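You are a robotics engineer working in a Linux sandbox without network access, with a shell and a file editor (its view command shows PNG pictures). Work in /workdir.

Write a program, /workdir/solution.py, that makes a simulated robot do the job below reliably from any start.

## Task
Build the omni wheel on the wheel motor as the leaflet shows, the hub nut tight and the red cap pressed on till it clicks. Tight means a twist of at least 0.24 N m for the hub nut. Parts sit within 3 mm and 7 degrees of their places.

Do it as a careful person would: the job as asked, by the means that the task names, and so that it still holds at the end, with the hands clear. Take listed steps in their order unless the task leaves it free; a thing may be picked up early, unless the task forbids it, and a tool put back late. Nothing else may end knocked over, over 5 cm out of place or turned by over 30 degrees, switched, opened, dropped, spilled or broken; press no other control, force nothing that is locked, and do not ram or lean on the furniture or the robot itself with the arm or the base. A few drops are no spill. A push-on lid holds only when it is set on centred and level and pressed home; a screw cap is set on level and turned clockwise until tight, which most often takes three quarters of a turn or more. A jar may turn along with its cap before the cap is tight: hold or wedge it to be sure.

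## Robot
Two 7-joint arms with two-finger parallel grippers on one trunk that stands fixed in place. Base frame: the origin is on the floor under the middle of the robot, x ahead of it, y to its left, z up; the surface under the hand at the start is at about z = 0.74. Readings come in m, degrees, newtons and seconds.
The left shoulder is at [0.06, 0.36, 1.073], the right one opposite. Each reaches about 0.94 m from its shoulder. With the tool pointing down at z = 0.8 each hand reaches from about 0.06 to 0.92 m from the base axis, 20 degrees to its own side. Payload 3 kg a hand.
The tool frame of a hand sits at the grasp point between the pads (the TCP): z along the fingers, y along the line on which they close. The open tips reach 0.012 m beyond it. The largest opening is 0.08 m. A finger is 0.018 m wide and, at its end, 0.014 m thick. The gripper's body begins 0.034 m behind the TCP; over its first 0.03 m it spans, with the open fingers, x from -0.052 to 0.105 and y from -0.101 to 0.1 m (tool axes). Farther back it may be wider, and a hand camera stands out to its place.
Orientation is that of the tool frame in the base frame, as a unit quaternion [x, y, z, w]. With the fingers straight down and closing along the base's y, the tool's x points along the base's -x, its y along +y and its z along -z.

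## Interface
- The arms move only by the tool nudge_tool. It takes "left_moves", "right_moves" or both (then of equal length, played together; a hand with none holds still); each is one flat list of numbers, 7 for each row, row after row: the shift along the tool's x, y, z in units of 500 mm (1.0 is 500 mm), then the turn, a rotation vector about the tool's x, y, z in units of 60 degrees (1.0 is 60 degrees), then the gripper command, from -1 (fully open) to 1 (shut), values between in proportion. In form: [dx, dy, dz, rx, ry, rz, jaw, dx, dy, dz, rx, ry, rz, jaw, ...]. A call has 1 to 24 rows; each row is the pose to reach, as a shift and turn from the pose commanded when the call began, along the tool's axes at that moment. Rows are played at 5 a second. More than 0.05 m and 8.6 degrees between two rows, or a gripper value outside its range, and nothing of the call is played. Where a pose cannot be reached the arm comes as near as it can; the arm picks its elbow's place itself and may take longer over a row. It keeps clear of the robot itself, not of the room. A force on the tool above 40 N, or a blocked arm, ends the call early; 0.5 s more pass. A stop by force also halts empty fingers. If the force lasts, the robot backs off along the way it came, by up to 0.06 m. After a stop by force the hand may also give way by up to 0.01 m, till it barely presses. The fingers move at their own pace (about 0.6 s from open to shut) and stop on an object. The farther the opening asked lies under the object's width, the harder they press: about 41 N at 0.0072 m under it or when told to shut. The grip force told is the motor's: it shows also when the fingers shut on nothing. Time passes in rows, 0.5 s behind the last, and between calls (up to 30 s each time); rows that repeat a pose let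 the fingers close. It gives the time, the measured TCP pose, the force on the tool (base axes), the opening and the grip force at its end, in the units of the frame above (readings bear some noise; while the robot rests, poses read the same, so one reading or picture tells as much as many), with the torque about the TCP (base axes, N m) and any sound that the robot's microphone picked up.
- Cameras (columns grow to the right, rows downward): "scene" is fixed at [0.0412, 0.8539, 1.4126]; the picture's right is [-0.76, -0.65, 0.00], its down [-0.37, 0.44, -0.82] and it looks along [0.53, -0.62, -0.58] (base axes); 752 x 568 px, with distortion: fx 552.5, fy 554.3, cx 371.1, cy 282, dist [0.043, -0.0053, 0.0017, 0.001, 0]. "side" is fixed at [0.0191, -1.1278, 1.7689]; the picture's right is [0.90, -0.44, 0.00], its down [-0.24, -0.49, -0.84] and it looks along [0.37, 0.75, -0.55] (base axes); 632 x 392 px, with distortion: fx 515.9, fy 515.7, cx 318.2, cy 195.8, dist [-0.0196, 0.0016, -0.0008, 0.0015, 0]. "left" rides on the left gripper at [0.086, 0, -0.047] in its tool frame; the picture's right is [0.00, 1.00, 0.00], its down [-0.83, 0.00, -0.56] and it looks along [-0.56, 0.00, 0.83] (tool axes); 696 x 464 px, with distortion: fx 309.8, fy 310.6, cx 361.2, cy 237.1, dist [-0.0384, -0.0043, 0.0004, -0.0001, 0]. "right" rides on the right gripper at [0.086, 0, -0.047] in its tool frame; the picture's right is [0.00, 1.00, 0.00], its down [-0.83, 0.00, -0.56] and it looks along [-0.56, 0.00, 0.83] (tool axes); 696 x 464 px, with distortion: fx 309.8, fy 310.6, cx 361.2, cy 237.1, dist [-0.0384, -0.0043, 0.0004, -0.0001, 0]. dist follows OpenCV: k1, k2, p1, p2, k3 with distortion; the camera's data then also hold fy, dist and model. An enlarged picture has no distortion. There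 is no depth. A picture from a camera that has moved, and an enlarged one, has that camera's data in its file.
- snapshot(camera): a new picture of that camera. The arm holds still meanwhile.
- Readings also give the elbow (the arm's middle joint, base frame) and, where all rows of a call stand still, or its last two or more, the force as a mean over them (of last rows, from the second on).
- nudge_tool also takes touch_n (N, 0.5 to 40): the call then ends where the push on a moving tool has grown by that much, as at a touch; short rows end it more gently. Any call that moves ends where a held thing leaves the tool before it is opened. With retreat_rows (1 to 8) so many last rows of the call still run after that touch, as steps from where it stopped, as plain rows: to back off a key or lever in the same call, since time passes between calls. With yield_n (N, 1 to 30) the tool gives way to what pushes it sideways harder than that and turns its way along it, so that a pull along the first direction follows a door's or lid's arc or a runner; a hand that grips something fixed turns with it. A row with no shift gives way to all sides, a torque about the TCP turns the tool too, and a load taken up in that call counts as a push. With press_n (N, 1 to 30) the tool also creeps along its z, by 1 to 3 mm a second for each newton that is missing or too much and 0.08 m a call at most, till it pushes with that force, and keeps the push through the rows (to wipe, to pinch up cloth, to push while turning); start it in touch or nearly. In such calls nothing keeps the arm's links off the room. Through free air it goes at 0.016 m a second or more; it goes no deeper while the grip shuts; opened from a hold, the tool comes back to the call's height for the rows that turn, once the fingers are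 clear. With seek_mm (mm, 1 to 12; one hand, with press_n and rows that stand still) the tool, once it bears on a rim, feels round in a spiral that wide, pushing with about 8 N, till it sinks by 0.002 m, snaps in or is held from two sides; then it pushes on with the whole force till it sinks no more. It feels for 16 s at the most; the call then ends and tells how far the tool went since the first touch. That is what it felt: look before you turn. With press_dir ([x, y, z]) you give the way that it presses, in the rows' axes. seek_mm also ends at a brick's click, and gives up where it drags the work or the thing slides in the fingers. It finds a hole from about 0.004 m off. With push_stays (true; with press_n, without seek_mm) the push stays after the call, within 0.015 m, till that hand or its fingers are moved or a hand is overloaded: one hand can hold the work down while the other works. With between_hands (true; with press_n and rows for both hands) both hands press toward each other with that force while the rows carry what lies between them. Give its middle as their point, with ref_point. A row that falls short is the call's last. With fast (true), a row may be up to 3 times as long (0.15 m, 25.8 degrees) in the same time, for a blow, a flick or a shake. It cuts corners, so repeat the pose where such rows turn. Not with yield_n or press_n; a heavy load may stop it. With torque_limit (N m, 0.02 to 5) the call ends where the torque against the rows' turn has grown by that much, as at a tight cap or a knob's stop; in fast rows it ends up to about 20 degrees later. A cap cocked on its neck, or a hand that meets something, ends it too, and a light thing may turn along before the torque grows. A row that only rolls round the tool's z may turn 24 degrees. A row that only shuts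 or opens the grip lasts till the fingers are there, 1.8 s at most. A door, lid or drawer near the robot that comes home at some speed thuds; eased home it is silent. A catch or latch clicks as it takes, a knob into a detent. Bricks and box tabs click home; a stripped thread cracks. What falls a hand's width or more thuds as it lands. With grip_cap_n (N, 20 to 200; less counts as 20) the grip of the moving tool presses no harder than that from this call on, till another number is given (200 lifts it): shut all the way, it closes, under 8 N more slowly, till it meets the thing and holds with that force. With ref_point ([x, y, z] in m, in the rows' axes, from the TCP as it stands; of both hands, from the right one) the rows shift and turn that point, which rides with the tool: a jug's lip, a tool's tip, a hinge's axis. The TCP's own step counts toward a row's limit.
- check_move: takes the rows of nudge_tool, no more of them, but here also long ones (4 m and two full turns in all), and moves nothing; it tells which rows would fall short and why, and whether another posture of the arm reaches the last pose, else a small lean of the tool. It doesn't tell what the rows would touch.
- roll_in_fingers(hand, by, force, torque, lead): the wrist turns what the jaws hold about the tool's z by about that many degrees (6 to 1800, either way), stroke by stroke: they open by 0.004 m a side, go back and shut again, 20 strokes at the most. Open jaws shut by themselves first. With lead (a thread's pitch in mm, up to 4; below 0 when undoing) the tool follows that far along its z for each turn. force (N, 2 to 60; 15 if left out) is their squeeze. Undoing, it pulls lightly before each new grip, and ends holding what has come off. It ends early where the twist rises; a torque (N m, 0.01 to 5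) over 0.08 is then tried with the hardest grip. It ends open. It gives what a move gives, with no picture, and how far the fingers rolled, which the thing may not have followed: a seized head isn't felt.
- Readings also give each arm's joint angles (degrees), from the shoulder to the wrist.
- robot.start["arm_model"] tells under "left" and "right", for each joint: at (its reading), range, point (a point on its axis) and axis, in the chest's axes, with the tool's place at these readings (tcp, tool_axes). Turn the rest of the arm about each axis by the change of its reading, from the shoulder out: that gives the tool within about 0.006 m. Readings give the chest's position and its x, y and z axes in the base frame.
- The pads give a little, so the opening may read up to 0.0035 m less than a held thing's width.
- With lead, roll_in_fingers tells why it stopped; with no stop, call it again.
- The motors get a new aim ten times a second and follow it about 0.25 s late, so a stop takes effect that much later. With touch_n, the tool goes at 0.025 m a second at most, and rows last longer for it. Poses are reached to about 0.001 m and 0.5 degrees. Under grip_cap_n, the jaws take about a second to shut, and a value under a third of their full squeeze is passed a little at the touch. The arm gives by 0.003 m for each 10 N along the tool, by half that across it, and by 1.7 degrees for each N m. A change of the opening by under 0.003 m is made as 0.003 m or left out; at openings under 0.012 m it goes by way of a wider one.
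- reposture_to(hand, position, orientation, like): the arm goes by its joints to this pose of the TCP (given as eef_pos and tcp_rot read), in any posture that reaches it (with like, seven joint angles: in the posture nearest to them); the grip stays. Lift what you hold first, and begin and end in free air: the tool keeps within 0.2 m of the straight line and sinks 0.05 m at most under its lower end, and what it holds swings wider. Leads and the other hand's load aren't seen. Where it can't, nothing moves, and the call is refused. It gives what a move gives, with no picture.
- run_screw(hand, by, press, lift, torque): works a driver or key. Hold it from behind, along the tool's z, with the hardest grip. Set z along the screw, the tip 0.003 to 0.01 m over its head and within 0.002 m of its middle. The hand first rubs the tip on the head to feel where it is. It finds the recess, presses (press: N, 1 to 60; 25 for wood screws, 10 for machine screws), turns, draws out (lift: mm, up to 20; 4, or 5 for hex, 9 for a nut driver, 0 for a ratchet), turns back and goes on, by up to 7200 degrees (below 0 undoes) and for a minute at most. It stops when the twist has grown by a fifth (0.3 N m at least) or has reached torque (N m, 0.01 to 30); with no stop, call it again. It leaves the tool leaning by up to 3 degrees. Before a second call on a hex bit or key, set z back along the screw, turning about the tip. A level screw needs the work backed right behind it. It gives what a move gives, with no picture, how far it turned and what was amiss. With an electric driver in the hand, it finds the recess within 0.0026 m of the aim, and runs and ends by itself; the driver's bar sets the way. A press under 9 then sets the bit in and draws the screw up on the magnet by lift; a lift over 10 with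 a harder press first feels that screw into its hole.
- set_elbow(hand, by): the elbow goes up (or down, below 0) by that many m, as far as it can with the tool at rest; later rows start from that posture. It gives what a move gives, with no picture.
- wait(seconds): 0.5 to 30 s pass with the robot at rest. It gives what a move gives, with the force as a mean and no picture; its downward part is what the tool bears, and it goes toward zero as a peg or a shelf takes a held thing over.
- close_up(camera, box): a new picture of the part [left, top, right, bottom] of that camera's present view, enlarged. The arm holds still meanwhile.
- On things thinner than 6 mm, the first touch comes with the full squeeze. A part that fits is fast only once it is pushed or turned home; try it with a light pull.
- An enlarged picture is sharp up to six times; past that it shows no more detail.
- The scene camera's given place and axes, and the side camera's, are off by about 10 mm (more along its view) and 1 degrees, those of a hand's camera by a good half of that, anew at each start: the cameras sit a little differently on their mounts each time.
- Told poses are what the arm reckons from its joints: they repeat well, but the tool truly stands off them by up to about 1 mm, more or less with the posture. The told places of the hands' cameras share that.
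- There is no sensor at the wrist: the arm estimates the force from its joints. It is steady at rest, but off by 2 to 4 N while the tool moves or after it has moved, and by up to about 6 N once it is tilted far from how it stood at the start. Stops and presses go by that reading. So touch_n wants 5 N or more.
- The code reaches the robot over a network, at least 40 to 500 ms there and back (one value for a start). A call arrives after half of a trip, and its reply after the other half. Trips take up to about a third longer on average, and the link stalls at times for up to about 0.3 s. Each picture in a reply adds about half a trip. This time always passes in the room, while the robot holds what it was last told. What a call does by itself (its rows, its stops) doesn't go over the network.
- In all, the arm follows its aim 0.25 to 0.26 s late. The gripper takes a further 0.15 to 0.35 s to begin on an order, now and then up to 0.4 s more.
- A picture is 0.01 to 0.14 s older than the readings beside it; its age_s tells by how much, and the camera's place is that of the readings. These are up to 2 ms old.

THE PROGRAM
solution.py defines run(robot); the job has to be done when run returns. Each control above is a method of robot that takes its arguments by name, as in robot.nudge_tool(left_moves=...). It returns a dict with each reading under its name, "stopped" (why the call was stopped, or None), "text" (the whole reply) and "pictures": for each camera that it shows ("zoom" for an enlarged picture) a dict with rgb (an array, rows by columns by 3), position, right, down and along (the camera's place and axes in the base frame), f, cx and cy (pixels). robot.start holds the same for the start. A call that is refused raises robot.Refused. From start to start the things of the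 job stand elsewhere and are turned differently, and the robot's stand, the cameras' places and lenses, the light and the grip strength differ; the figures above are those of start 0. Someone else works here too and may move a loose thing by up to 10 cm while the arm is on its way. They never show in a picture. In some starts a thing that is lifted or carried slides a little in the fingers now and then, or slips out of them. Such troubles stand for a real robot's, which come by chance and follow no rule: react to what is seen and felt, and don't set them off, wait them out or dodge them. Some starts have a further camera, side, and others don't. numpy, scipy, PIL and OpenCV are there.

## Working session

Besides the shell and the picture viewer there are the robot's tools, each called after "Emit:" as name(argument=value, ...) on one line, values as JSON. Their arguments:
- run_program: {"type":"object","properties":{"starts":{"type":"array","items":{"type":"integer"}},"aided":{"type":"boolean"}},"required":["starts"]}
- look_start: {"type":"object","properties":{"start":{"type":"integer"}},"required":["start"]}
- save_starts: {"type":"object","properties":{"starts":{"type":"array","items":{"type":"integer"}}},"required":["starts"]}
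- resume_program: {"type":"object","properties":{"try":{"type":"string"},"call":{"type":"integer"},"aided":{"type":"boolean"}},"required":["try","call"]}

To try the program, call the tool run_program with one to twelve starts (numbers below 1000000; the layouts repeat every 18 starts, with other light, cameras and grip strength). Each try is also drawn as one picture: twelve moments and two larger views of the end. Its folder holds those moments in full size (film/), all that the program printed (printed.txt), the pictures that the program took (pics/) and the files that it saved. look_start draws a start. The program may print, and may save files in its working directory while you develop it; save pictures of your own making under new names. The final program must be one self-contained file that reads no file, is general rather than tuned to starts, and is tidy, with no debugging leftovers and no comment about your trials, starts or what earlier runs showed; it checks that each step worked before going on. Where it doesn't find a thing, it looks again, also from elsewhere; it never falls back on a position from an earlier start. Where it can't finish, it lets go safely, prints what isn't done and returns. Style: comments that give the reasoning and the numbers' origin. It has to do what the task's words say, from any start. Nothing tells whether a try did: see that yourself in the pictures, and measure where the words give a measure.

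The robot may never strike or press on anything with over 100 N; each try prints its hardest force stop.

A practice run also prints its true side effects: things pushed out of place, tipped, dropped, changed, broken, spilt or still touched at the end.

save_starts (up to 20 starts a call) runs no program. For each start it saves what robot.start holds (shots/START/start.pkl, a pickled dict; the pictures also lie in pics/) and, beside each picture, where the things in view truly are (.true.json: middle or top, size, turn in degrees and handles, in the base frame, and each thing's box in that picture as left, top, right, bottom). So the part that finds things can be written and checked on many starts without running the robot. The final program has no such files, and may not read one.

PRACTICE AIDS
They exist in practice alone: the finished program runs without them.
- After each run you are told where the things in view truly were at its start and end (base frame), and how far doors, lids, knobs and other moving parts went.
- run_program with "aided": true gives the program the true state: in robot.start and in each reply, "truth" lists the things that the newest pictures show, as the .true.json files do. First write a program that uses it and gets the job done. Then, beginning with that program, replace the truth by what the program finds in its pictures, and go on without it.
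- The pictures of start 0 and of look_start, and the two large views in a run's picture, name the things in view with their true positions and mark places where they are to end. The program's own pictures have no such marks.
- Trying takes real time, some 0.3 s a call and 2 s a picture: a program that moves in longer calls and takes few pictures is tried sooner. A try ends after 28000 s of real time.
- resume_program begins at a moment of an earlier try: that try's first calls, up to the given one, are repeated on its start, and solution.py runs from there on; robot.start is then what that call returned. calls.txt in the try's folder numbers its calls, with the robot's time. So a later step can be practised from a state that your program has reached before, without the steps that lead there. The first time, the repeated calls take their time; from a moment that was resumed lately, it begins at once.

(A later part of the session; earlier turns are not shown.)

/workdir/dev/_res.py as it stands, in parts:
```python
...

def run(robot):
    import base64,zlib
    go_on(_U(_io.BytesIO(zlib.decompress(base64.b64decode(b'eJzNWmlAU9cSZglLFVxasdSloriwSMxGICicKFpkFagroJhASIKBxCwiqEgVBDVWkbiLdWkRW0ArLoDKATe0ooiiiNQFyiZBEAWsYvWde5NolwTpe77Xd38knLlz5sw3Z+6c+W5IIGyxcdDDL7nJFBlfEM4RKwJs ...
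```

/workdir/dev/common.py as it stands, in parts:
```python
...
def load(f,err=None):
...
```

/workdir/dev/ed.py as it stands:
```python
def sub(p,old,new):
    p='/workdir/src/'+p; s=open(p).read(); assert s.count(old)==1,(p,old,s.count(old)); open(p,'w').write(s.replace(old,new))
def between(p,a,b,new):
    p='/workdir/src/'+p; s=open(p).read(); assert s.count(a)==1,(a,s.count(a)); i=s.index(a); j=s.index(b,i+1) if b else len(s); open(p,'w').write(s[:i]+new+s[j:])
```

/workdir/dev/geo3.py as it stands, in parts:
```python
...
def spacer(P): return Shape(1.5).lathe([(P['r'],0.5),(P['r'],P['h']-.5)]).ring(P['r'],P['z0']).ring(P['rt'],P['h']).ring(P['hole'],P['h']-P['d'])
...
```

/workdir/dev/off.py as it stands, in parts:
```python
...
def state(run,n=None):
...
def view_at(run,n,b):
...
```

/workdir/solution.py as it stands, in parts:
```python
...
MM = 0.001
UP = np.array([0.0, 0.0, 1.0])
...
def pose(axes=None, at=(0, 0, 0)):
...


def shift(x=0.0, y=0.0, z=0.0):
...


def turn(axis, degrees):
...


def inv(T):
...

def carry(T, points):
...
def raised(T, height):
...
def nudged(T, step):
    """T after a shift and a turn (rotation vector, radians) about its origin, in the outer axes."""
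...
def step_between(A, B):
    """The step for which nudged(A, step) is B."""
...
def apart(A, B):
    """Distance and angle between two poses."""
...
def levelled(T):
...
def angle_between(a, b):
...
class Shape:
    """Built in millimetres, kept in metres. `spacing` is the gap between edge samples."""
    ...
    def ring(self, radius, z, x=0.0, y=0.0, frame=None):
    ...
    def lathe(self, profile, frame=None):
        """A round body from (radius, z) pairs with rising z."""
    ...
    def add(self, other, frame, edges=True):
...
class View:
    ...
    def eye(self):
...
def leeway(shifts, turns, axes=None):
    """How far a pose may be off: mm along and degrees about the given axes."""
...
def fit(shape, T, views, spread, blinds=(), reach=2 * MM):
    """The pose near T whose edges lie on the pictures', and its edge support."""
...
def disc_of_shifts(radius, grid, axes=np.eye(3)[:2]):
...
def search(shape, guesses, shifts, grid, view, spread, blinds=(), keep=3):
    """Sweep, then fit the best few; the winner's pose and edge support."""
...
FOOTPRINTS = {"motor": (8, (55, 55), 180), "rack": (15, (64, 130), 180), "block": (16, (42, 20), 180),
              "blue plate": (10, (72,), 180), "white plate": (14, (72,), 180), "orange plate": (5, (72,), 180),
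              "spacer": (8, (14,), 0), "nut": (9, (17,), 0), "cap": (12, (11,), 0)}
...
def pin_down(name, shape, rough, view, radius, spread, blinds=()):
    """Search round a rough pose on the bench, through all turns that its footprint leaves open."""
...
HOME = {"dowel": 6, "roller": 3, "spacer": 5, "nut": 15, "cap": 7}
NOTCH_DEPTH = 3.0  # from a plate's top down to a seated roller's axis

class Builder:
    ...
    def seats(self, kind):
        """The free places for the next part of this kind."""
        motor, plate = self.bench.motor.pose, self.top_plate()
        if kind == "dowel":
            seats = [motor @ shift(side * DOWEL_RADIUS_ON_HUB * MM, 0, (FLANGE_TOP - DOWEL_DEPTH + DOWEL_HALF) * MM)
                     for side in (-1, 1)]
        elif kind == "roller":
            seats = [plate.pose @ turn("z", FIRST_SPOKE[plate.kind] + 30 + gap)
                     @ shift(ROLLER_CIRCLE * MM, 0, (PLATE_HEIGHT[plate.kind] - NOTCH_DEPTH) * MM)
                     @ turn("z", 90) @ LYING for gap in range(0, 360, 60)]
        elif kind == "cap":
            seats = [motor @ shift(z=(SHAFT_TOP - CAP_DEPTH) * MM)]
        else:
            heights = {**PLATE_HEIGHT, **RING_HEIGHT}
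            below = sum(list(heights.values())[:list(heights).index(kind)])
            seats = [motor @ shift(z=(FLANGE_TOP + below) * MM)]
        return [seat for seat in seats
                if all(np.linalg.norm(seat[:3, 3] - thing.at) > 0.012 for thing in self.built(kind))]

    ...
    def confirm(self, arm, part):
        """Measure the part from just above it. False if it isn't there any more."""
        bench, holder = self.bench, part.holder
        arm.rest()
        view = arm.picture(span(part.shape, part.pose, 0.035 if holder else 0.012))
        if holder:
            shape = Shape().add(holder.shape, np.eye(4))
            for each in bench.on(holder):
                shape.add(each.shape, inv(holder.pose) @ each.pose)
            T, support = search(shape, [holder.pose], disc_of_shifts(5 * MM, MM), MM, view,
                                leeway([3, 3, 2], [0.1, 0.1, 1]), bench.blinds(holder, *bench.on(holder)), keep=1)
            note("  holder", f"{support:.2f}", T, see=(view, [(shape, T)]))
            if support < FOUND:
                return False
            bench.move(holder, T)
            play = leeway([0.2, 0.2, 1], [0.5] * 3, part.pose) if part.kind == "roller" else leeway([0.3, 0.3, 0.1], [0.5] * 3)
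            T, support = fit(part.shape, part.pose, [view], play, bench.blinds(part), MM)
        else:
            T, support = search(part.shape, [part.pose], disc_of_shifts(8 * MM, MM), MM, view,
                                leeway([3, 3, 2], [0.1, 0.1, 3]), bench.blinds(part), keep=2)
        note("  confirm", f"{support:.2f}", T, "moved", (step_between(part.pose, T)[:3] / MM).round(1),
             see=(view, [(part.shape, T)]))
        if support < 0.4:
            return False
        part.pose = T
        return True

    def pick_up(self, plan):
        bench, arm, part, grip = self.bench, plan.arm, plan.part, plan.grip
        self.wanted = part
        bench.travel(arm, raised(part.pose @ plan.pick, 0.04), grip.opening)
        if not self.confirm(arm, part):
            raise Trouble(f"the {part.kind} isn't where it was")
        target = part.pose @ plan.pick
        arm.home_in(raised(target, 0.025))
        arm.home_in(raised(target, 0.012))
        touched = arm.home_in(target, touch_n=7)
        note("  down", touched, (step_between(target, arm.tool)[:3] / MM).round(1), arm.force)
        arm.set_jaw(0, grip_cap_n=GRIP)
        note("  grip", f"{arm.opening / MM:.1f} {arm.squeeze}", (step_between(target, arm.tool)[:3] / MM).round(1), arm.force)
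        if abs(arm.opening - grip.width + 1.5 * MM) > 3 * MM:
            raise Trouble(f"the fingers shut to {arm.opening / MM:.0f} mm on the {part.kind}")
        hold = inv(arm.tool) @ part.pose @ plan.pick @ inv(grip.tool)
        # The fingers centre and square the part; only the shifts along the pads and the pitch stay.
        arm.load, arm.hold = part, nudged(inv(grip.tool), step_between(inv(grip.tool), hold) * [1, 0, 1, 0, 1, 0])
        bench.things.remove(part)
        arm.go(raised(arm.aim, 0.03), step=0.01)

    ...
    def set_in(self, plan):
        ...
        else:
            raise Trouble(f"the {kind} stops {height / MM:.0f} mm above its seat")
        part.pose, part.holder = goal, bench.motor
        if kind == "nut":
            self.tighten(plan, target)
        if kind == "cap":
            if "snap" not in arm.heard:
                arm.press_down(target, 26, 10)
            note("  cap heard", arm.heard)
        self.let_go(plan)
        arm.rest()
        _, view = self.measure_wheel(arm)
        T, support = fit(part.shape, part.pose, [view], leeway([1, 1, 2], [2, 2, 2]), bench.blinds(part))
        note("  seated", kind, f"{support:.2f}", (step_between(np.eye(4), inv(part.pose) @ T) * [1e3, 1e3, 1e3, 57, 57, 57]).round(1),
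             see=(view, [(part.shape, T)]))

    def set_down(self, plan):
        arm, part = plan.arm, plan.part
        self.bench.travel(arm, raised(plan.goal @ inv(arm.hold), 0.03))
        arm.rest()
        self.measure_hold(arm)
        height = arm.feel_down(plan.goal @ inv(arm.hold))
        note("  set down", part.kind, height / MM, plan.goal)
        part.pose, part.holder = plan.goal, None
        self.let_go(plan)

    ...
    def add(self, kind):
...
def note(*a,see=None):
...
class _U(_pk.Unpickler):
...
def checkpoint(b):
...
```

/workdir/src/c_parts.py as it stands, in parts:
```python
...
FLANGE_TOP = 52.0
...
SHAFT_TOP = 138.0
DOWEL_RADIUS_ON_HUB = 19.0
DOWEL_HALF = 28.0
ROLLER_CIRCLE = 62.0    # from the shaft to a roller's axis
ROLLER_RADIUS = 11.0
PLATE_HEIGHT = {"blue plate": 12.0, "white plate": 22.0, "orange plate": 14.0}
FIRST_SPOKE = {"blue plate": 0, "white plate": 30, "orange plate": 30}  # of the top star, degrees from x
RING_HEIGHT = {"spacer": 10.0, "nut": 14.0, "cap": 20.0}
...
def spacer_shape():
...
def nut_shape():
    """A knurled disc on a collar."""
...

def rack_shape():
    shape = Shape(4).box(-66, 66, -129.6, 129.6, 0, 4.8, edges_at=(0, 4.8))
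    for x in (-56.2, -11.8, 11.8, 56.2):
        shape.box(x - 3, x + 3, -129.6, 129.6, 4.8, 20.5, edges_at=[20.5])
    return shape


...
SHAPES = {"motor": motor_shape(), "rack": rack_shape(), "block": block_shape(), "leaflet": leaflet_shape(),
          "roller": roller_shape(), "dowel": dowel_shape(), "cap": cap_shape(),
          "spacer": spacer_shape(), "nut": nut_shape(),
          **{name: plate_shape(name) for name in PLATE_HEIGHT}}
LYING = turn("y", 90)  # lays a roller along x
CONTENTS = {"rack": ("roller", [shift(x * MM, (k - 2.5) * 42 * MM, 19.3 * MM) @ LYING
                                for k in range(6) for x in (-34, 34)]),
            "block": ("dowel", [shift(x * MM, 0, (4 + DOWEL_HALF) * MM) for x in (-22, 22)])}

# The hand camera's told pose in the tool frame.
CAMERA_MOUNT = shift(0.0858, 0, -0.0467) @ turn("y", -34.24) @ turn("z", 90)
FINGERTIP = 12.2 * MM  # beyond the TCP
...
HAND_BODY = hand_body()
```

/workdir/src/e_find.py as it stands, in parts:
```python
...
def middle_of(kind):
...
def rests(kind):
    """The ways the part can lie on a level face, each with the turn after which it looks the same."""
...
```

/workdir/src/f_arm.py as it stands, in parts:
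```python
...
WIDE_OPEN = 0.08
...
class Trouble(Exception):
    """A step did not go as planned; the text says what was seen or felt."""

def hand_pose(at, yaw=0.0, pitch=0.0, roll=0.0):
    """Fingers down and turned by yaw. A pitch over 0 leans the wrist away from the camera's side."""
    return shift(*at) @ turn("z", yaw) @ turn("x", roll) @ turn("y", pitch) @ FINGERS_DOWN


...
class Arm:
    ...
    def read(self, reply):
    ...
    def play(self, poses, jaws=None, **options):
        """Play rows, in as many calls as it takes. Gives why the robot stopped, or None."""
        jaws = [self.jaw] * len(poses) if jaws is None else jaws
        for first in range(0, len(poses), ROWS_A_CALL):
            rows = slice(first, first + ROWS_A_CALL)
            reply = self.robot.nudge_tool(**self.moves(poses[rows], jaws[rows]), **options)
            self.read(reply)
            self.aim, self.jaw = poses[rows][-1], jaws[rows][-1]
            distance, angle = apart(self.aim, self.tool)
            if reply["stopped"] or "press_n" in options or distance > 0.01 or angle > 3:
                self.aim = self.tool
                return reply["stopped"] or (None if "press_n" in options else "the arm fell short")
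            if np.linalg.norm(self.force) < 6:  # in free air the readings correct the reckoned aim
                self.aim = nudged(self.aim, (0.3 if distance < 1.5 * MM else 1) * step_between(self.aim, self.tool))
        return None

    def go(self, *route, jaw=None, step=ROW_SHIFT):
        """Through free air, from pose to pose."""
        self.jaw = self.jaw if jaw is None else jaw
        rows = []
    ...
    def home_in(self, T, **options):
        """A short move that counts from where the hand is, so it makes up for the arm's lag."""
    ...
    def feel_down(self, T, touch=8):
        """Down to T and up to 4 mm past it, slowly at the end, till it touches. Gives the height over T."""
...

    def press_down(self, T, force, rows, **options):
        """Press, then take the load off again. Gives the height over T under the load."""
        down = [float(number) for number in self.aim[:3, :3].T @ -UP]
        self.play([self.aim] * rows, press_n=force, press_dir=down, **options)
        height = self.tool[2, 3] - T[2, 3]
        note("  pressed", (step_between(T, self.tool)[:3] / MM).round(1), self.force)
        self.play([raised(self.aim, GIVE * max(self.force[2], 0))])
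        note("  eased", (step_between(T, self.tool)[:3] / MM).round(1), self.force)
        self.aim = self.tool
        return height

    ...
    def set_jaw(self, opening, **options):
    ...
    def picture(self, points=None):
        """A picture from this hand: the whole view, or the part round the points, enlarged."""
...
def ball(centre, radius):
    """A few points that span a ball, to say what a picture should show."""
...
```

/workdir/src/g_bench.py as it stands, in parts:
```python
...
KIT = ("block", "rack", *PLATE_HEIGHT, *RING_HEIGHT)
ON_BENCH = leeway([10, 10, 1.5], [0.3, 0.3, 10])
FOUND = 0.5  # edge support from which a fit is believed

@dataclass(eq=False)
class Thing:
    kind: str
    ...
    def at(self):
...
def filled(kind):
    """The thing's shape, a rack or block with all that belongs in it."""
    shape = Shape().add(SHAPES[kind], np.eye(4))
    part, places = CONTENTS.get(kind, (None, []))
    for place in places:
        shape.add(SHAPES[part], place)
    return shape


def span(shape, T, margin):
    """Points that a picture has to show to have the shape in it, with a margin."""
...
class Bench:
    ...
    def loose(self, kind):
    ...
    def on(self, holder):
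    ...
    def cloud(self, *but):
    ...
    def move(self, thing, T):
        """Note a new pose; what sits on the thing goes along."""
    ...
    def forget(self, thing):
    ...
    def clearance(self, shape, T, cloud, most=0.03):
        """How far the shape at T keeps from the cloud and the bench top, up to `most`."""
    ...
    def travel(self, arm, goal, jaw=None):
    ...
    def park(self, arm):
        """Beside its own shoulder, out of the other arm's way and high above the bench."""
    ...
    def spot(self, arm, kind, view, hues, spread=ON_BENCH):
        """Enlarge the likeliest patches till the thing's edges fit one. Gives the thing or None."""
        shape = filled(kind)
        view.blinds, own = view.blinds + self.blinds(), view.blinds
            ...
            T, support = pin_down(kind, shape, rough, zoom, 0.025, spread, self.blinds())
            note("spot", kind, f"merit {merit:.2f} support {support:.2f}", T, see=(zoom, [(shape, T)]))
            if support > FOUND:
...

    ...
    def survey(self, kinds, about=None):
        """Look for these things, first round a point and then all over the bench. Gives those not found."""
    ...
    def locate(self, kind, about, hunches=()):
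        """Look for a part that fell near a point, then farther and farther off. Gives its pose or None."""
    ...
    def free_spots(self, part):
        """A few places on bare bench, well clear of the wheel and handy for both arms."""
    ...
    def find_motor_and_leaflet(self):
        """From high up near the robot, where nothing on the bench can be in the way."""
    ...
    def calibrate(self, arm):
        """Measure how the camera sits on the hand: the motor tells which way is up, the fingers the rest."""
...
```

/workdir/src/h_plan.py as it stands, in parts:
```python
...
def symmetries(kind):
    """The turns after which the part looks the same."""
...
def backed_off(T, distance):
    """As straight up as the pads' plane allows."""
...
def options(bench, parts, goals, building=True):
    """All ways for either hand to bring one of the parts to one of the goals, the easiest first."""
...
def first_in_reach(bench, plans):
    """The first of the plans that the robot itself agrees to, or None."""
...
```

```bash
cd /workdir; cat > src/i_build.py <<'E'


# --------------------------------------------------------------------------
# Building the wheel
# --------------------------------------------------------------------------

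DOWEL_DEPTH = 10.0  # in the motor's flange
NOTCH_DEPTH = 3.0   # from a plate's top down to a seated roller's axis
CAP_DEPTH = 10.0    # of the shaft's tip in the cap
NUT_RUN = 10.0      # the nut slides down to this far above its seat; the rest is thread
# A part has gone in if the hand stops less than this (mm) above its aim. Each lies between what the
# hand springs back after a touch and the height of the lowest ledge that the part could catch on.
GONE_IN = {"dowel": 6, "roller": 3.5, "spacer": 5, "nut": 5, "cap": 7, **dict.fromkeys(PLATE_HEIGHT, 9)}
SQUEEZE = 40        # N
NUT_TWIST = 0.3
TRIES = 6


class Builder:
    def __init__(self, robot):
        self.robot = robot
        self.bench = Bench(robot)
        self.plan = None     # the one that is being carried out
        self.astray = None   # the kind of a part that has fallen and isn't found yet
        self.last_seen = {}  # where to look first for each kind

    def get_ready(self):
        bench = self.bench
        if not bench.motor:
            bench.find_motor_and_leaflet()
        for arm in bench.arms:
            bench.calibrate(arm)
        bench.survey([kind for kind in KIT if not bench.loose(kind)])

    # ---- where things go

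    def built(self, kind):
        return [thing for thing in self.bench.on(self.bench.motor) if thing.kind == kind]

    def top_plate(self):
        return next((thing for kind in reversed(PLATE_HEIGHT) for thing in self.built(kind)), None)

    def stacked(self, kind):
        """The pose of a plate, the spacer or the nut in the finished wheel."""
        heights = {**PLATE_HEIGHT, **RING_HEIGHT}
        below = sum(list(heights.values())[:list(heights).index(kind)])
        return raised(self.bench.motor.pose, (FLANGE_TOP + below) * MM)

    def seats(self, kind):
        """The free places for the next part of this kind."""
        motor, plate = self.bench.motor.pose, self.top_plate()
        if kind == "dowel":
            seats = [motor @ shift(side * DOWEL_RADIUS_ON_HUB * MM, 0, (FLANGE_TOP - DOWEL_DEPTH + DOWEL_HALF) * MM)
                     for side in (-1, 1)]
        elif kind == "roller":
            seats = [plate.pose @ turn("z", FIRST_SPOKE[plate.kind] + 30 + gap)
                     @ shift(ROLLER_CIRCLE * MM, 0, (PLATE_HEIGHT[plate.kind] - NOTCH_DEPTH) * MM)
                     @ turn("z", 90) @ LYING for gap in range(0, 360, 60)]
        elif kind == "cap":
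            seats = [raised(motor, (SHAFT_TOP - CAP_DEPTH) * MM)]
        else:
            seats = [raised(self.stacked(kind), NUT_RUN * MM * (kind == "nut"))]
        return vacant(seats, self.built(kind))

    # ---- finding parts again

    def lose(self, thing, near):
        self.bench.forget(thing)
        self.last_seen[thing.kind] = near

    def look_for(self, kind):
        """Find a part that isn't where it was. It may also have dropped into a seat, or back into its holder."""
        bench = self.bench
        places = [(T, bench.motor) for T in self.seats(kind)]
        for holder in bench.loose(HOLDERS.get(kind)):
            places += [(T, holder) for T in vacant([holder.pose @ T for T in CONTENTS[holder.kind][1]], bench.on(holder))]
        near = self.last_seen.get(kind, places[-1][1].at)
        T = bench.locate(kind, near, [T for T, _ in places if np.linalg.norm(T[:2, 3] - near[:2]) < 0.025])
        if T is not None:
            bench.things.append(Thing(kind, *next((place for place in places if alike(kind, T, place[0])), (T, None))))
        elif kind not in FOOTPRINTS or bench.survey([kind], near):
            raise GiveUp(f"a {kind} is nowhere to be seen")
        note("FOUND", kind, bench.things[-1].pose, bench.things[-1].holder and bench.things[-1].holder.kind)
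        self.astray = None

    def parts_for(self, kind):
        """The parts to choose from. One that lies astray goes first, as it may be in the others' way."""
        bench, holder = self.bench, HOLDERS.get(kind)
        if holder and not bench.loose(holder):
            bench.survey([holder], self.last_seen.get(holder))
        if not bench.loose(kind):
            self.look_for(kind)
        return [part for part in bench.loose(kind) if not part.holder] or bench.loose(kind)

    # ---- picking up

    def confirm(self, arm, part):
        """Measure the part from just above it. False if it isn't there any more."""
        bench, holder = self.bench, part.holder
        arm.rest()
        view = arm.picture(span(part.shape, part.pose, 0.035 if holder else 0.012))
        if holder:  # it has more edges than the part, and tells better where that is
            shape = Shape().add(holder.shape, np.eye(4))
            for each in bench.on(holder):
                shape.add(each.shape, inv(holder.pose) @ each.pose)
            T, support = search(shape, [holder.pose], disc_of_shifts(5 * MM, MM), MM, [view],
                                leeway([3, 3, 2], [0.1, 0.1, 1]), bench.blinds(holder, *bench.on(holder)), keep=1)
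            note("  holder", f"{support:.2f}", T, see=(view, [(shape, T)]))
            if support < FOUND:
                return False
            bench.move(holder, T)
            play = leeway([0.2, 0.2, 1] if part.kind == "roller" else [0.3, 0.3, 0.1], [0.5] * 3, part.pose)
            T, support = fit(part.shape, part.pose, [view], play, bench.blinds(part), MM)
        else:
            T, support = search(part.shape, [part.pose], disc_of_shifts(8 * MM, MM), MM, [view],
                                leeway([3, 3, 2], [0.1, 0.1, 3]), bench.blinds(part), keep=2)
        note("  confirm", f"{support:.2f}", T, "moved", (step_between(part.pose, T)[:3] / MM).round(1),
             see=(view, [(part.shape, T)]))
        if support > 0.36:  # black rollers in a row hide much of each other's outline
            part.pose = T
        return support > 0.36

    def pick_up(self, plan):
        bench, arm, part, grip = self.bench, plan.arm, plan.part, plan.grip
        self.plan = plan
        bench.travel(arm, backed_off(part.pose @ plan.pick, 0.04), grip.opening)
        try:
            if not self.confirm(arm, part):
                raise Trouble(f"the {part.kind} isn't where it was")
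            target = part.pose @ plan.pick
            for gap in (0.025, 0.012, 0):
                touched = arm.home_in(backed_off(target, gap), touch_n=7)
                if touched and apart(arm.tool, target)[0] > 4 * MM:
                    raise Trouble(f"the fingers met something on their way down to the {part.kind}")
            arm.set_jaw(0, grip_cap_n=SQUEEZE)
            note("  grip", f"{arm.opening / MM:.1f} {arm.squeeze}", (step_between(target, arm.tool)[:3] / MM).round(1), arm.force)
            self.check_grip()
        except Trouble:
            self.lose(part.holder or part, part.at)
            raise
        hold = inv(arm.tool) @ part.pose @ plan.pick @ inv(grip.tool)
        # The fingers centre and square the part; only the shifts along the pads and the pitch stay.
        arm.load, arm.hold = part, nudged(inv(grip.tool), step_between(inv(grip.tool), hold) * [1, 0, 1, 0, 1, 0])
        bench.things.remove(part)
        arm.go(raised(arm.aim, 0.03), step=0.01)

    def check_grip(self):
        """The pads give, so the opening reads up to 3.5 mm under the part's width."""
        plan = self.plan
        if not -4.5 * MM < plan.arm.opening - plan.grip.width < 2 * MM:
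            raise Trouble(f"the fingers are {plan.arm.opening / MM:.0f} mm apart, which doesn't fit the {plan.part.kind}")

    # ---- setting down

    def measure_hold(self, arm):
        """See how the part sits in the fingers; it may have slid or tipped on the way."""
        part, expected, blinds = arm.load, arm.tool @ arm.hold, self.bench.blinds()
        view = arm.picture(span(part.shape, expected, 0.01))
        spread = leeway([1, 0.2, 1], [0.5, 2, 0.5], arm.tool)
        T, support = fit(part.shape, expected, [view], spread, blinds)
        pads = arm.tool @ shift(z=6 * MM)
        tipped = [pads @ turn("y", pitch) @ inv(pads) @ expected for pitch in ([0] if part.kind == "roller" else range(-15, 16, 3))]
        slid, better = search(part.shape, tipped, disc_of_shifts(8 * MM, MM, arm.tool[:3, [0, 2]].T), MM, [view], spread, blinds)
        if better > support + 0.08:
            note("  SLID", f"{support:.2f}")
            T, support = slid, better
        note("  hold", f"{support:.2f}", (step_between(arm.hold, inv(arm.tool) @ T) * [1e3, 1e3, 1e3, 57, 57, 57]).round(1),
             see=(view, [(part.shape, T)]))
        if support < FOUND:
            raise Trouble(f"the {part.kind} doesn't sit in the fingers as it should")
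        arm.hold = inv(arm.tool) @ T

    def measure_wheel(self, arm):
        """Fit the top plate, or the motor, in a new picture. Gives the change of its pose.

        The held part is measured by the same camera from the same place, so the camera's errors cancel."""
        bench = self.bench
        base = self.top_plate() or bench.motor
        view = arm.picture(span(base.shape, base.pose, 0.003))
        if arm.load:
            view.blinds.append((arm.load.shape, arm.tool @ arm.hold))
        T, support = search(base.shape, [levelled(base.pose) @ turn("z", yaw) for yaw in (-2, 0, 2)],
                            disc_of_shifts(4.5 * MM, 1.5 * MM), 2 * MM, [view], leeway([2, 2, 1.5], [0.1, 0.1, 1.5]),
                            bench.blinds(base), keep=2)
        note("  wheel", base.kind, f"{support:.2f}", T, see=(view, [(base.shape, T)]))
        if support < FOUND:
            raise Trouble(f"the {base.kind} doesn't look as it should")
        change = T @ inv(base.pose)
        bench.move(bench.motor, shift(*(T[:3, 3] - base.at)) @ bench.motor.pose)
        base.pose = T
        return change

    def lower_in(self, target, entry):
        """Come down to the target, feeling round where the part catches. Gives the height that is left."""
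        arm, gone_in = self.plan.arm, GONE_IN[self.plan.part.kind] * MM
        for gap in (0.011, 0.003):
            arm.home_in(raised(target, entry + gap))
        height = arm.feel_down(target)
        note("  in", self.plan.part.kind, (step_between(target, arm.tool)[:3] / MM).round(1), arm.force)
        caught = np.inf
        while gone_in < height < caught - 2 * MM:
            caught = height
            arm.press_down(8, 2, seek_mm=3)
            height = arm.feel_down(target)
            note("  in2", (step_between(target, arm.tool)[:3] / MM).round(1), arm.force)
        self.check_grip()
        return height

    def set_in(self):
        bench, arm, part, goal = self.bench, self.plan.arm, self.plan.part, self.plan.goal
        # How far above its seat the part first has to fit: over the shaft's tip, a hole's or a notch's mouth.
        entry = {"dowel": DOWEL_DEPTH * MM, "roller": (NOTCH_DEPTH + 2) * MM}.get(
            part.kind, bench.motor.at[2] + SHAFT_TOP * MM - goal[2, 3])
        bench.travel(arm, raised(goal @ inv(arm.hold), entry + 0.022))
        for _ in range(3):
            arm.rest()
            self.check_grip()
            self.measure_hold(arm)
            goal = self.measure_wheel(arm) @ goal
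            target = goal @ inv(arm.hold)
            if bench.clearance(HAND_BODY, target, bench.cloud()) < MM:
                raise Trouble(f"the {part.kind} has slid too far in the fingers")
            arm.heard = ""
            height = self.lower_in(target, entry)
            if height < GONE_IN[part.kind] * MM:
                break
            note("RETRY", part.kind)
            arm.go(raised(arm.aim, max(entry - height, 0) + 0.022), step=0.01)
        else:
            raise Trouble(f"the {part.kind} stops {height / MM:.0f} mm above its seat")
        if part.kind == "cap":
            self.click_cap(arm)
        self.let_go(goal, bench.motor)
        self.check_seated(arm, part)

    def click_cap(self, arm):
        if "snap" not in arm.heard:
            arm.press_down(27, 10)  # push fits want up to 24 N
        note("  cap heard", arm.heard)
        if "snap" not in arm.heard:
            raise Trouble("the cap didn't click")

    def check_seated(self, arm, part):
        arm.rest()
        view = arm.picture(span(part.shape, part.pose, 0.012))
        T, support = fit(part.shape, part.pose, [view], leeway([1, 1, 1.5], [2, 2, 2]), self.bench.blinds(part))
        note("  seated", part.kind, f"{support:.2f}", (step_between(part.pose, T) * [1e3, 1e3, 1e3, 57, 57, 57]).round(1),
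             see=(view, [(part.shape, T)]))
        if support < FOUND or not alike(part.kind, T, part.pose):
            self.lose(part, part.at)
            self.astray = part.kind
            raise Trouble(f"the {part.kind} isn't seen in its seat")

    def set_down(self, goal, holder=None):
        arm = self.plan.arm
        self.bench.travel(arm, raised(goal @ inv(arm.hold), 0.03))
        arm.feel_down(goal @ inv(arm.hold))
        note("  set down", self.plan.part.kind, (step_between(goal @ inv(arm.hold), arm.tool)[:3] / MM).round(1), goal)
        self.let_go(goal, holder)

    def let_go(self, T, holder):
        arm, part = self.plan.arm, self.plan.part
        arm.set_jaw(max(self.plan.grip.width, arm.opening) + 5 * MM)
        arm.load, part.pose, part.holder = None, T, holder
        self.bench.things.append(part)
        arm.go(backed_off(arm.aim, 0.04), step=0.015)

    # ---- the steps

    def shift_aside(self, part):
        """Put the part on a free spot from where a hand can bring it to its seat."""
        bench, kind = self.bench, part.kind
        there = [Thing(kind, shift(*spot) @ turn("z", yaw) @ rest) for spot in bench.free_spots(part)
                 for rest, period in rests(kind)[:1 if kind == "dowel" else None] for yaw in range(0, max(period, 1), 45)]
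        onward = {plan.part: None for plan in options(bench, there, self.seats(kind))} if there else {}
        plan = first_in_reach(bench, options(bench, [part], [thing.pose for thing in onward], building=False))
        if not plan:
            raise Trouble(f"no hand can get at the {kind}")
        self.pick_up(plan)
        self.set_down(plan.goal)

    def clear_round_motor(self):
        """Small parts that the finished wheel would shut in have to go aside while there is room."""
        bench = self.bench
        for kind in RING_HEIGHT:
            part = self.parts_for(kind)[0]
            if np.linalg.norm(part.at - bench.motor.at) < 0.2:
                bench.things.append(Thing("wheel", bench.motor.pose))
                later = options(bench, [part], self.seats(kind))
                bench.things.pop()
                note("later", kind, [round(plan.cost, 2) for plan in later[:1]])
                if not later or later[0].cost > 3:
                    self.shift_aside(part)

    def put_on(self, kind, count=1):
        """Till the wheel has this many parts of the kind."""
        for _ in range(3):
            parts = self.parts_for(kind) if len(self.built(kind)) < count else []
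            if not parts:
                return
            plan = first_in_reach(self.bench, options(self.bench, parts, self.seats(kind)))
            if plan:
                self.pick_up(plan)
                self.set_in()
                return
            note("NOPLAN", kind)
            self.shift_aside(parts[0])
        raise Trouble(f"no hand can bring the {kind} to its seat")

    def nut_height(self, arm, nut):
        """How far the nut is above the spacer."""
        seat = self.stacked("nut")
        view = arm.picture(ball(seat[:3, 3] + 0.012 * UP, 0.03))
        T, support = search(nut.shape, [raised(seat, z * MM) for z in range(-2, 20)], disc_of_shifts(MM, MM), MM, [view],
                            leeway([0.3, 0.3, 2], [1, 1, 0.1]), self.bench.blinds(nut))
        note("  nut at", round((T[2, 3] - seat[2, 3]) / MM, 1), f"{support:.2f}", T, see=(view, [(nut.shape, T)]))
        if support < FOUND:
            raise Trouble("the nut isn't seen on the shaft")
        nut.pose = raised(seat, T[2, 3] - seat[2, 3])
        return T[2, 3] - seat[2, 3]

    def tighten(self):
        bench, nut = self.bench, self.built("nut")[0]
        plan = first_in_reach(bench, [plan for plan in options(bench, [nut], [nut.pose]) if plan.grip.cost == 0])
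        if not plan:
            raise Trouble("no hand can get over the nut")
        arm, upright = plan.arm, inv(self.stacked("nut")[:3, :3]) @ nut.pose[:3, :3]
        pick = pose(upright) @ plan.pick
        bench.travel(arm, raised(nut.pose @ plan.pick, 0.03), plan.grip.opening)
        arm.rest()
        self.measure_wheel(arm)
        self.nut_height(arm, nut)
        for _ in range(5):
            arm.home_in(raised(nut.pose @ pick, 4 * MM))
            arm.home_in(nut.pose @ pick)
            checkpoint(self)
            stopped = arm.roll(by=1080, force=25, torque=NUT_TWIST, lead=1.5)
            note("  roll", stopped, arm.force, arm.moment, arm.opening)
            if self.nut_height(arm, nut) < 1.5 * MM and "twist" in (stopped or ""):
                checkpoint(self)
                arm.go(raised(arm.aim, 0.04), step=0.015)
                return
        raise Trouble("the nut doesn't come tight")

    def take_stock(self):
        """After a mishap: free the hands, and find what has fallen."""
        bench, plan = self.bench, self.plan
        for arm in bench.arms:
            arm.rest()
            arm.aim = arm.tool
            if arm.load and arm.opening > 3 * MM:
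                arm.go(raised(arm.aim, 0.03), step=0.01)
                self.set_down(plan.part.pose @ plan.pick @ inv(plan.grip.tool), plan.part.holder)
            elif arm.load:
                self.lose(arm.load, (arm.tool @ arm.hold)[:3, 3])
                self.astray, arm.load = arm.load.kind, None
            elif arm in bench.unparked:
                arm.set_jaw(min(arm.opening + 6 * MM * (arm.jaw == 0), WIDE_OPEN))
                arm.go(backed_off(arm.aim, 0.04), step=0.015)
        if self.astray:
            self.look_for(self.astray)

    def persist(self, step, *args):
        for attempt in range(TRIES):
            try:
                checkpoint(self)
                if attempt:
                    self.take_stock()
                return step(*args)
            except (Trouble, self.robot.Refused) as trouble:
                note("TROUBLE", trouble)
                reason = trouble
        raise GiveUp(reason)

    def stand_clear(self):
        for arm in self.bench.unparked:
            self.bench.park(arm)


def steps_of(builder):
    put_on = builder.put_on
    return [("finding the kit", builder.get_ready), ("making room", builder.clear_round_motor),
            *((f"dowel {n}", put_on, "dowel", n) for n in (1, 2)), ("blue plate", put_on, "blue plate"),
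            *((f"roller {n}", put_on, "roller", n) for n in range(1, 7)), ("white plate", put_on, "white plate"),
            *((f"roller {n}", put_on, "roller", n) for n in range(7, 13)), ("orange plate", put_on, "orange plate"),
            ("spacer", put_on, "spacer"), ("nut", put_on, "nut"), ("tightening the nut", builder.tighten),
            ("cap", put_on, "cap")]


def run(robot):
    builder = Builder(robot)
    for name, *step in steps_of(builder):
        note("STEP", name)
        builder.persist(*step)
    builder.stand_clear()
    note("DONE")
E
python3 - <<'E'
exec(open('/workdir/dev/ed.py').read())
sub('f_arm.py','''def hand_pose(''','''class GiveUp(Exception):
    """Trying again won't help."""


def hand_pose(''')
sub('f_arm.py','''    def press_down(self, T, force, rows, **options):
        """Press, then take the load off again. Gives the height over T under the load."""
''','''    def press_down(self, force, rows, **options):
        """Press, then take the load off again."""
        T = self.aim
''')
sub('f_arm.py','''        height = self.tool[2, 3] - T[2, 3]
        note("  pressed"''','''        note("  pressed"''')
sub('f_arm.py','''        self.aim = self.tool
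        return height
''','''        self.aim = self.tool

    def roll(self, **options):
        """Turn what is between the fingers, stroke by stroke. Gives why the robot stopped, or None."""
        reply = self.robot.roll_in_fingers(hand=self.side, **options)
        self.read(reply)
        self.aim, self.jaw = self.tool, self.opening
        return reply["stopped"]
''')
sub('c_parts.py','''          "spacer": spacer_shape(), "nut": nut_shape(),
''','''          "spacer": spacer_shape(), "nut": nut_shape(), "wheel": wheel_shape(),
''')
sub('c_parts.py','''def rack_shape():''','''def wheel_shape():
    """The room that the finished wheel takes, in the motor's frame."""
    return Shape(3).ring(73, 52).ring(73, 68).ring(73, 88).ring(64, 94).ring(29, 100).lathe([(29, 52), (29, 100)])


def rack_shape():''')
sub('c_parts.py','''
# The hand camera's told pose''','''HOLDERS = {part: holder for holder, (part, _) in CONTENTS.items()}

# The hand camera's told pose''')
sub('h_plan.py','''@dataclass
class Plan:''','''def alike(kind, A, B):
    """Whether two poses of a part are the same within what the cameras can tell."""
    distance = np.linalg.norm(carry(A, middle_of(kind)) - carry(B, middle_of(kind)))
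    angle = min(apart(A @ S, B)[1] if kind in PLATE_HEIGHT else angle_between((A @ S)[:3, 2], B[:3, 2])
                for S in symmetries(kind))
    return distance < 3 * MM and angle < 4


def vacant(places, things):
    return [T for T in places if all(np.linalg.norm(T[:3, 3] - thing.at) > 0.012 for thing in things)]


@dataclass
class Plan:''')
sub('g_bench.py','''        shape.add(SHAPES[part], place)''','''        shape.add(SHAPES[part], place, edges=False)''')
sub('g_bench.py','''"""The thing's shape, a rack or block with all that belongs in it."""''','''"""The thing's shape; of a rack or block, the edges that show whether it is full or not."""''')
E
cat > dev/mkres.py <<'E'
# mkres.py RUN CALL [main file] : build a solution.py that goes on from a checkpoint
import sys,pickle,base64,zlib,os,re
k,b=[c for c in pickle.load(open('/workdir/runs/%s/cp.pkl'%sys.argv[1],'rb')) if c[0]<=int(sys.argv[2])][-1]
L=[l for l in open('/workdir/runs/%s/notes.txt'%sys.argv[1]) if l[0].isdigit() and int(l.split()[0])<=k]
step=[l for l in L if ' STEP ' in l][-1].split(' STEP ')[1].strip(); stock=any('TROUBLE' in l and int(l.split()[0])==k for l in L)
body=open(sys.argv[3]).read() if len(sys.argv)>3 else '''
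def go_on(builder):
    steps=steps_of(builder)
    if %r: builder.take_stock()
    for name,*step in steps[[s[0] for s in steps].index(%r):]:
        note("STEP",name); builder.persist(*step)
    builder.stand_clear(); note("DONE")
'''%(stock,step)
open('/workdir/dev/_res.py','w').write(body+'''
def run(robot):
    import base64,zlib
    go_on(_U(_io.BytesIO(zlib.decompress(base64.b64decode(%r)))).load())
'''%base64.b64encode(zlib.compress(b)))
os.system('sh /workdir/dev/mk.sh dev/_res.py'); print('resume at call',k,step,stock)
E
cat > dev/tr.sh <<'E'
cd /workdir; for d in runs/$1; do echo "== $d"; grep -E "${2:-TROUBLE|FOUND|NOPLAN|RETRY|SLID|pressed|set down|straighten|real|thud|DONE|Error|GiveUp|DROP}" $d/notes.txt | sed 's/the commanded pose is now the measured one//; s/arm stopped on its way: stopped//' | cut -c1-${3:-130} | sed 's/{.*//'; done
E
sh dev/mk.sh; cat > dev/t.py <<'E'
exec(open('/workdir/dev/off.py').read())
# the holders' support without their contents' edges
for run in ['016_start%d'%i for i in range(8)]:
    b=state(run,60); out=[]
    for l in open('/workdir/runs/%s/notes.txt'%run):
        if re.search(r'spot (rack|block)',l) and int(l.split()[0])<40:
            k=l.split()[3]; t=b.bench.loose(k)[0]; v=view_at(run,int(l.split()[0]),b)
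            T,s=pin_down(k,filled(k),shift(.006,-.005)@t.pose@turn('z',2),v,0.025,ON_BENCH,[]); out.append('%s %.2f %s'%(k,s,np.round(apart(T,t.pose),3)))
    print(run,out)
E
python3 dev/t.py
```

```text
1912 solution.py
016_start0 ['block 0.79 [0.    0.452]', 'rack 0.88 [0.001 0.591]']
016_start1 ['block 0.91 [0.002 0.293]', 'rack 0.85 [0.    0.161]']
016_start2 ['block 0.80 [0.001 0.105]', 'rack 0.84 [0.001 0.117]']
016_start3 ['block 0.89 [0.002 0.247]', 'rack 0.86 [0.001 0.203]']
016_start4 ['block 0.84 [0.002 0.379]', 'rack 0.85 [0.001 0.303]']
016_start5 ['block 0.87 [0.001 0.313]', 'rack 0.87 [0.    0.144]']
016_start6 ['block 0.76 [0.001 0.26 ]', 'rack 0.90 [0.    0.158]']
016_start7 ['block 0.82 [0.    0.382]', 'rack 0.87 [0.001 0.185]']
```

```bash
cd /workdir; ls; ls src dev; wc -l src/*.py; cat dev/mk.sh
```

```text
dev
pics
runs
shots
solution.py
src
start0
dev:
_res.py
ba0.py
ba1.py
cal.py
cal2.py
cal_T.pkl
common.py
ed.py
feas.py
geo1.py
geo2.py
geo3.py
geo4.py
lib0.py
m1.py
main_cal.py
meas0.py
mk.sh
mkres.py
off.py
rec.py
s.png
seen.py
sheet.py
sheet_left0.png
sheet_left1.png
sheet_right0.png
sheet_right1.png
sheet_scene0.png
sheet_scene1.png
stat.py
t.py
tr.sh
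why.py

src:
a_base.py
b_shape.py
c_parts.py
d_fit.py
e_find.py
f_arm.py
g_bench.py
h_plan.py
i_build.py
   81 src/a_base.py
  127 src/b_shape.py
  163 src/c_parts.py
  211 src/d_fit.py
  150 src/e_find.py
  264 src/f_arm.py
  312 src/g_bench.py
  157 src/h_plan.py
  396 src/i_build.py
 1861 total
cd /workdir && cat src/*.py $@ dev/rec.py > solution.py && python3 -c "exec(open('solution.py').read())" && wc -l solution.py
```

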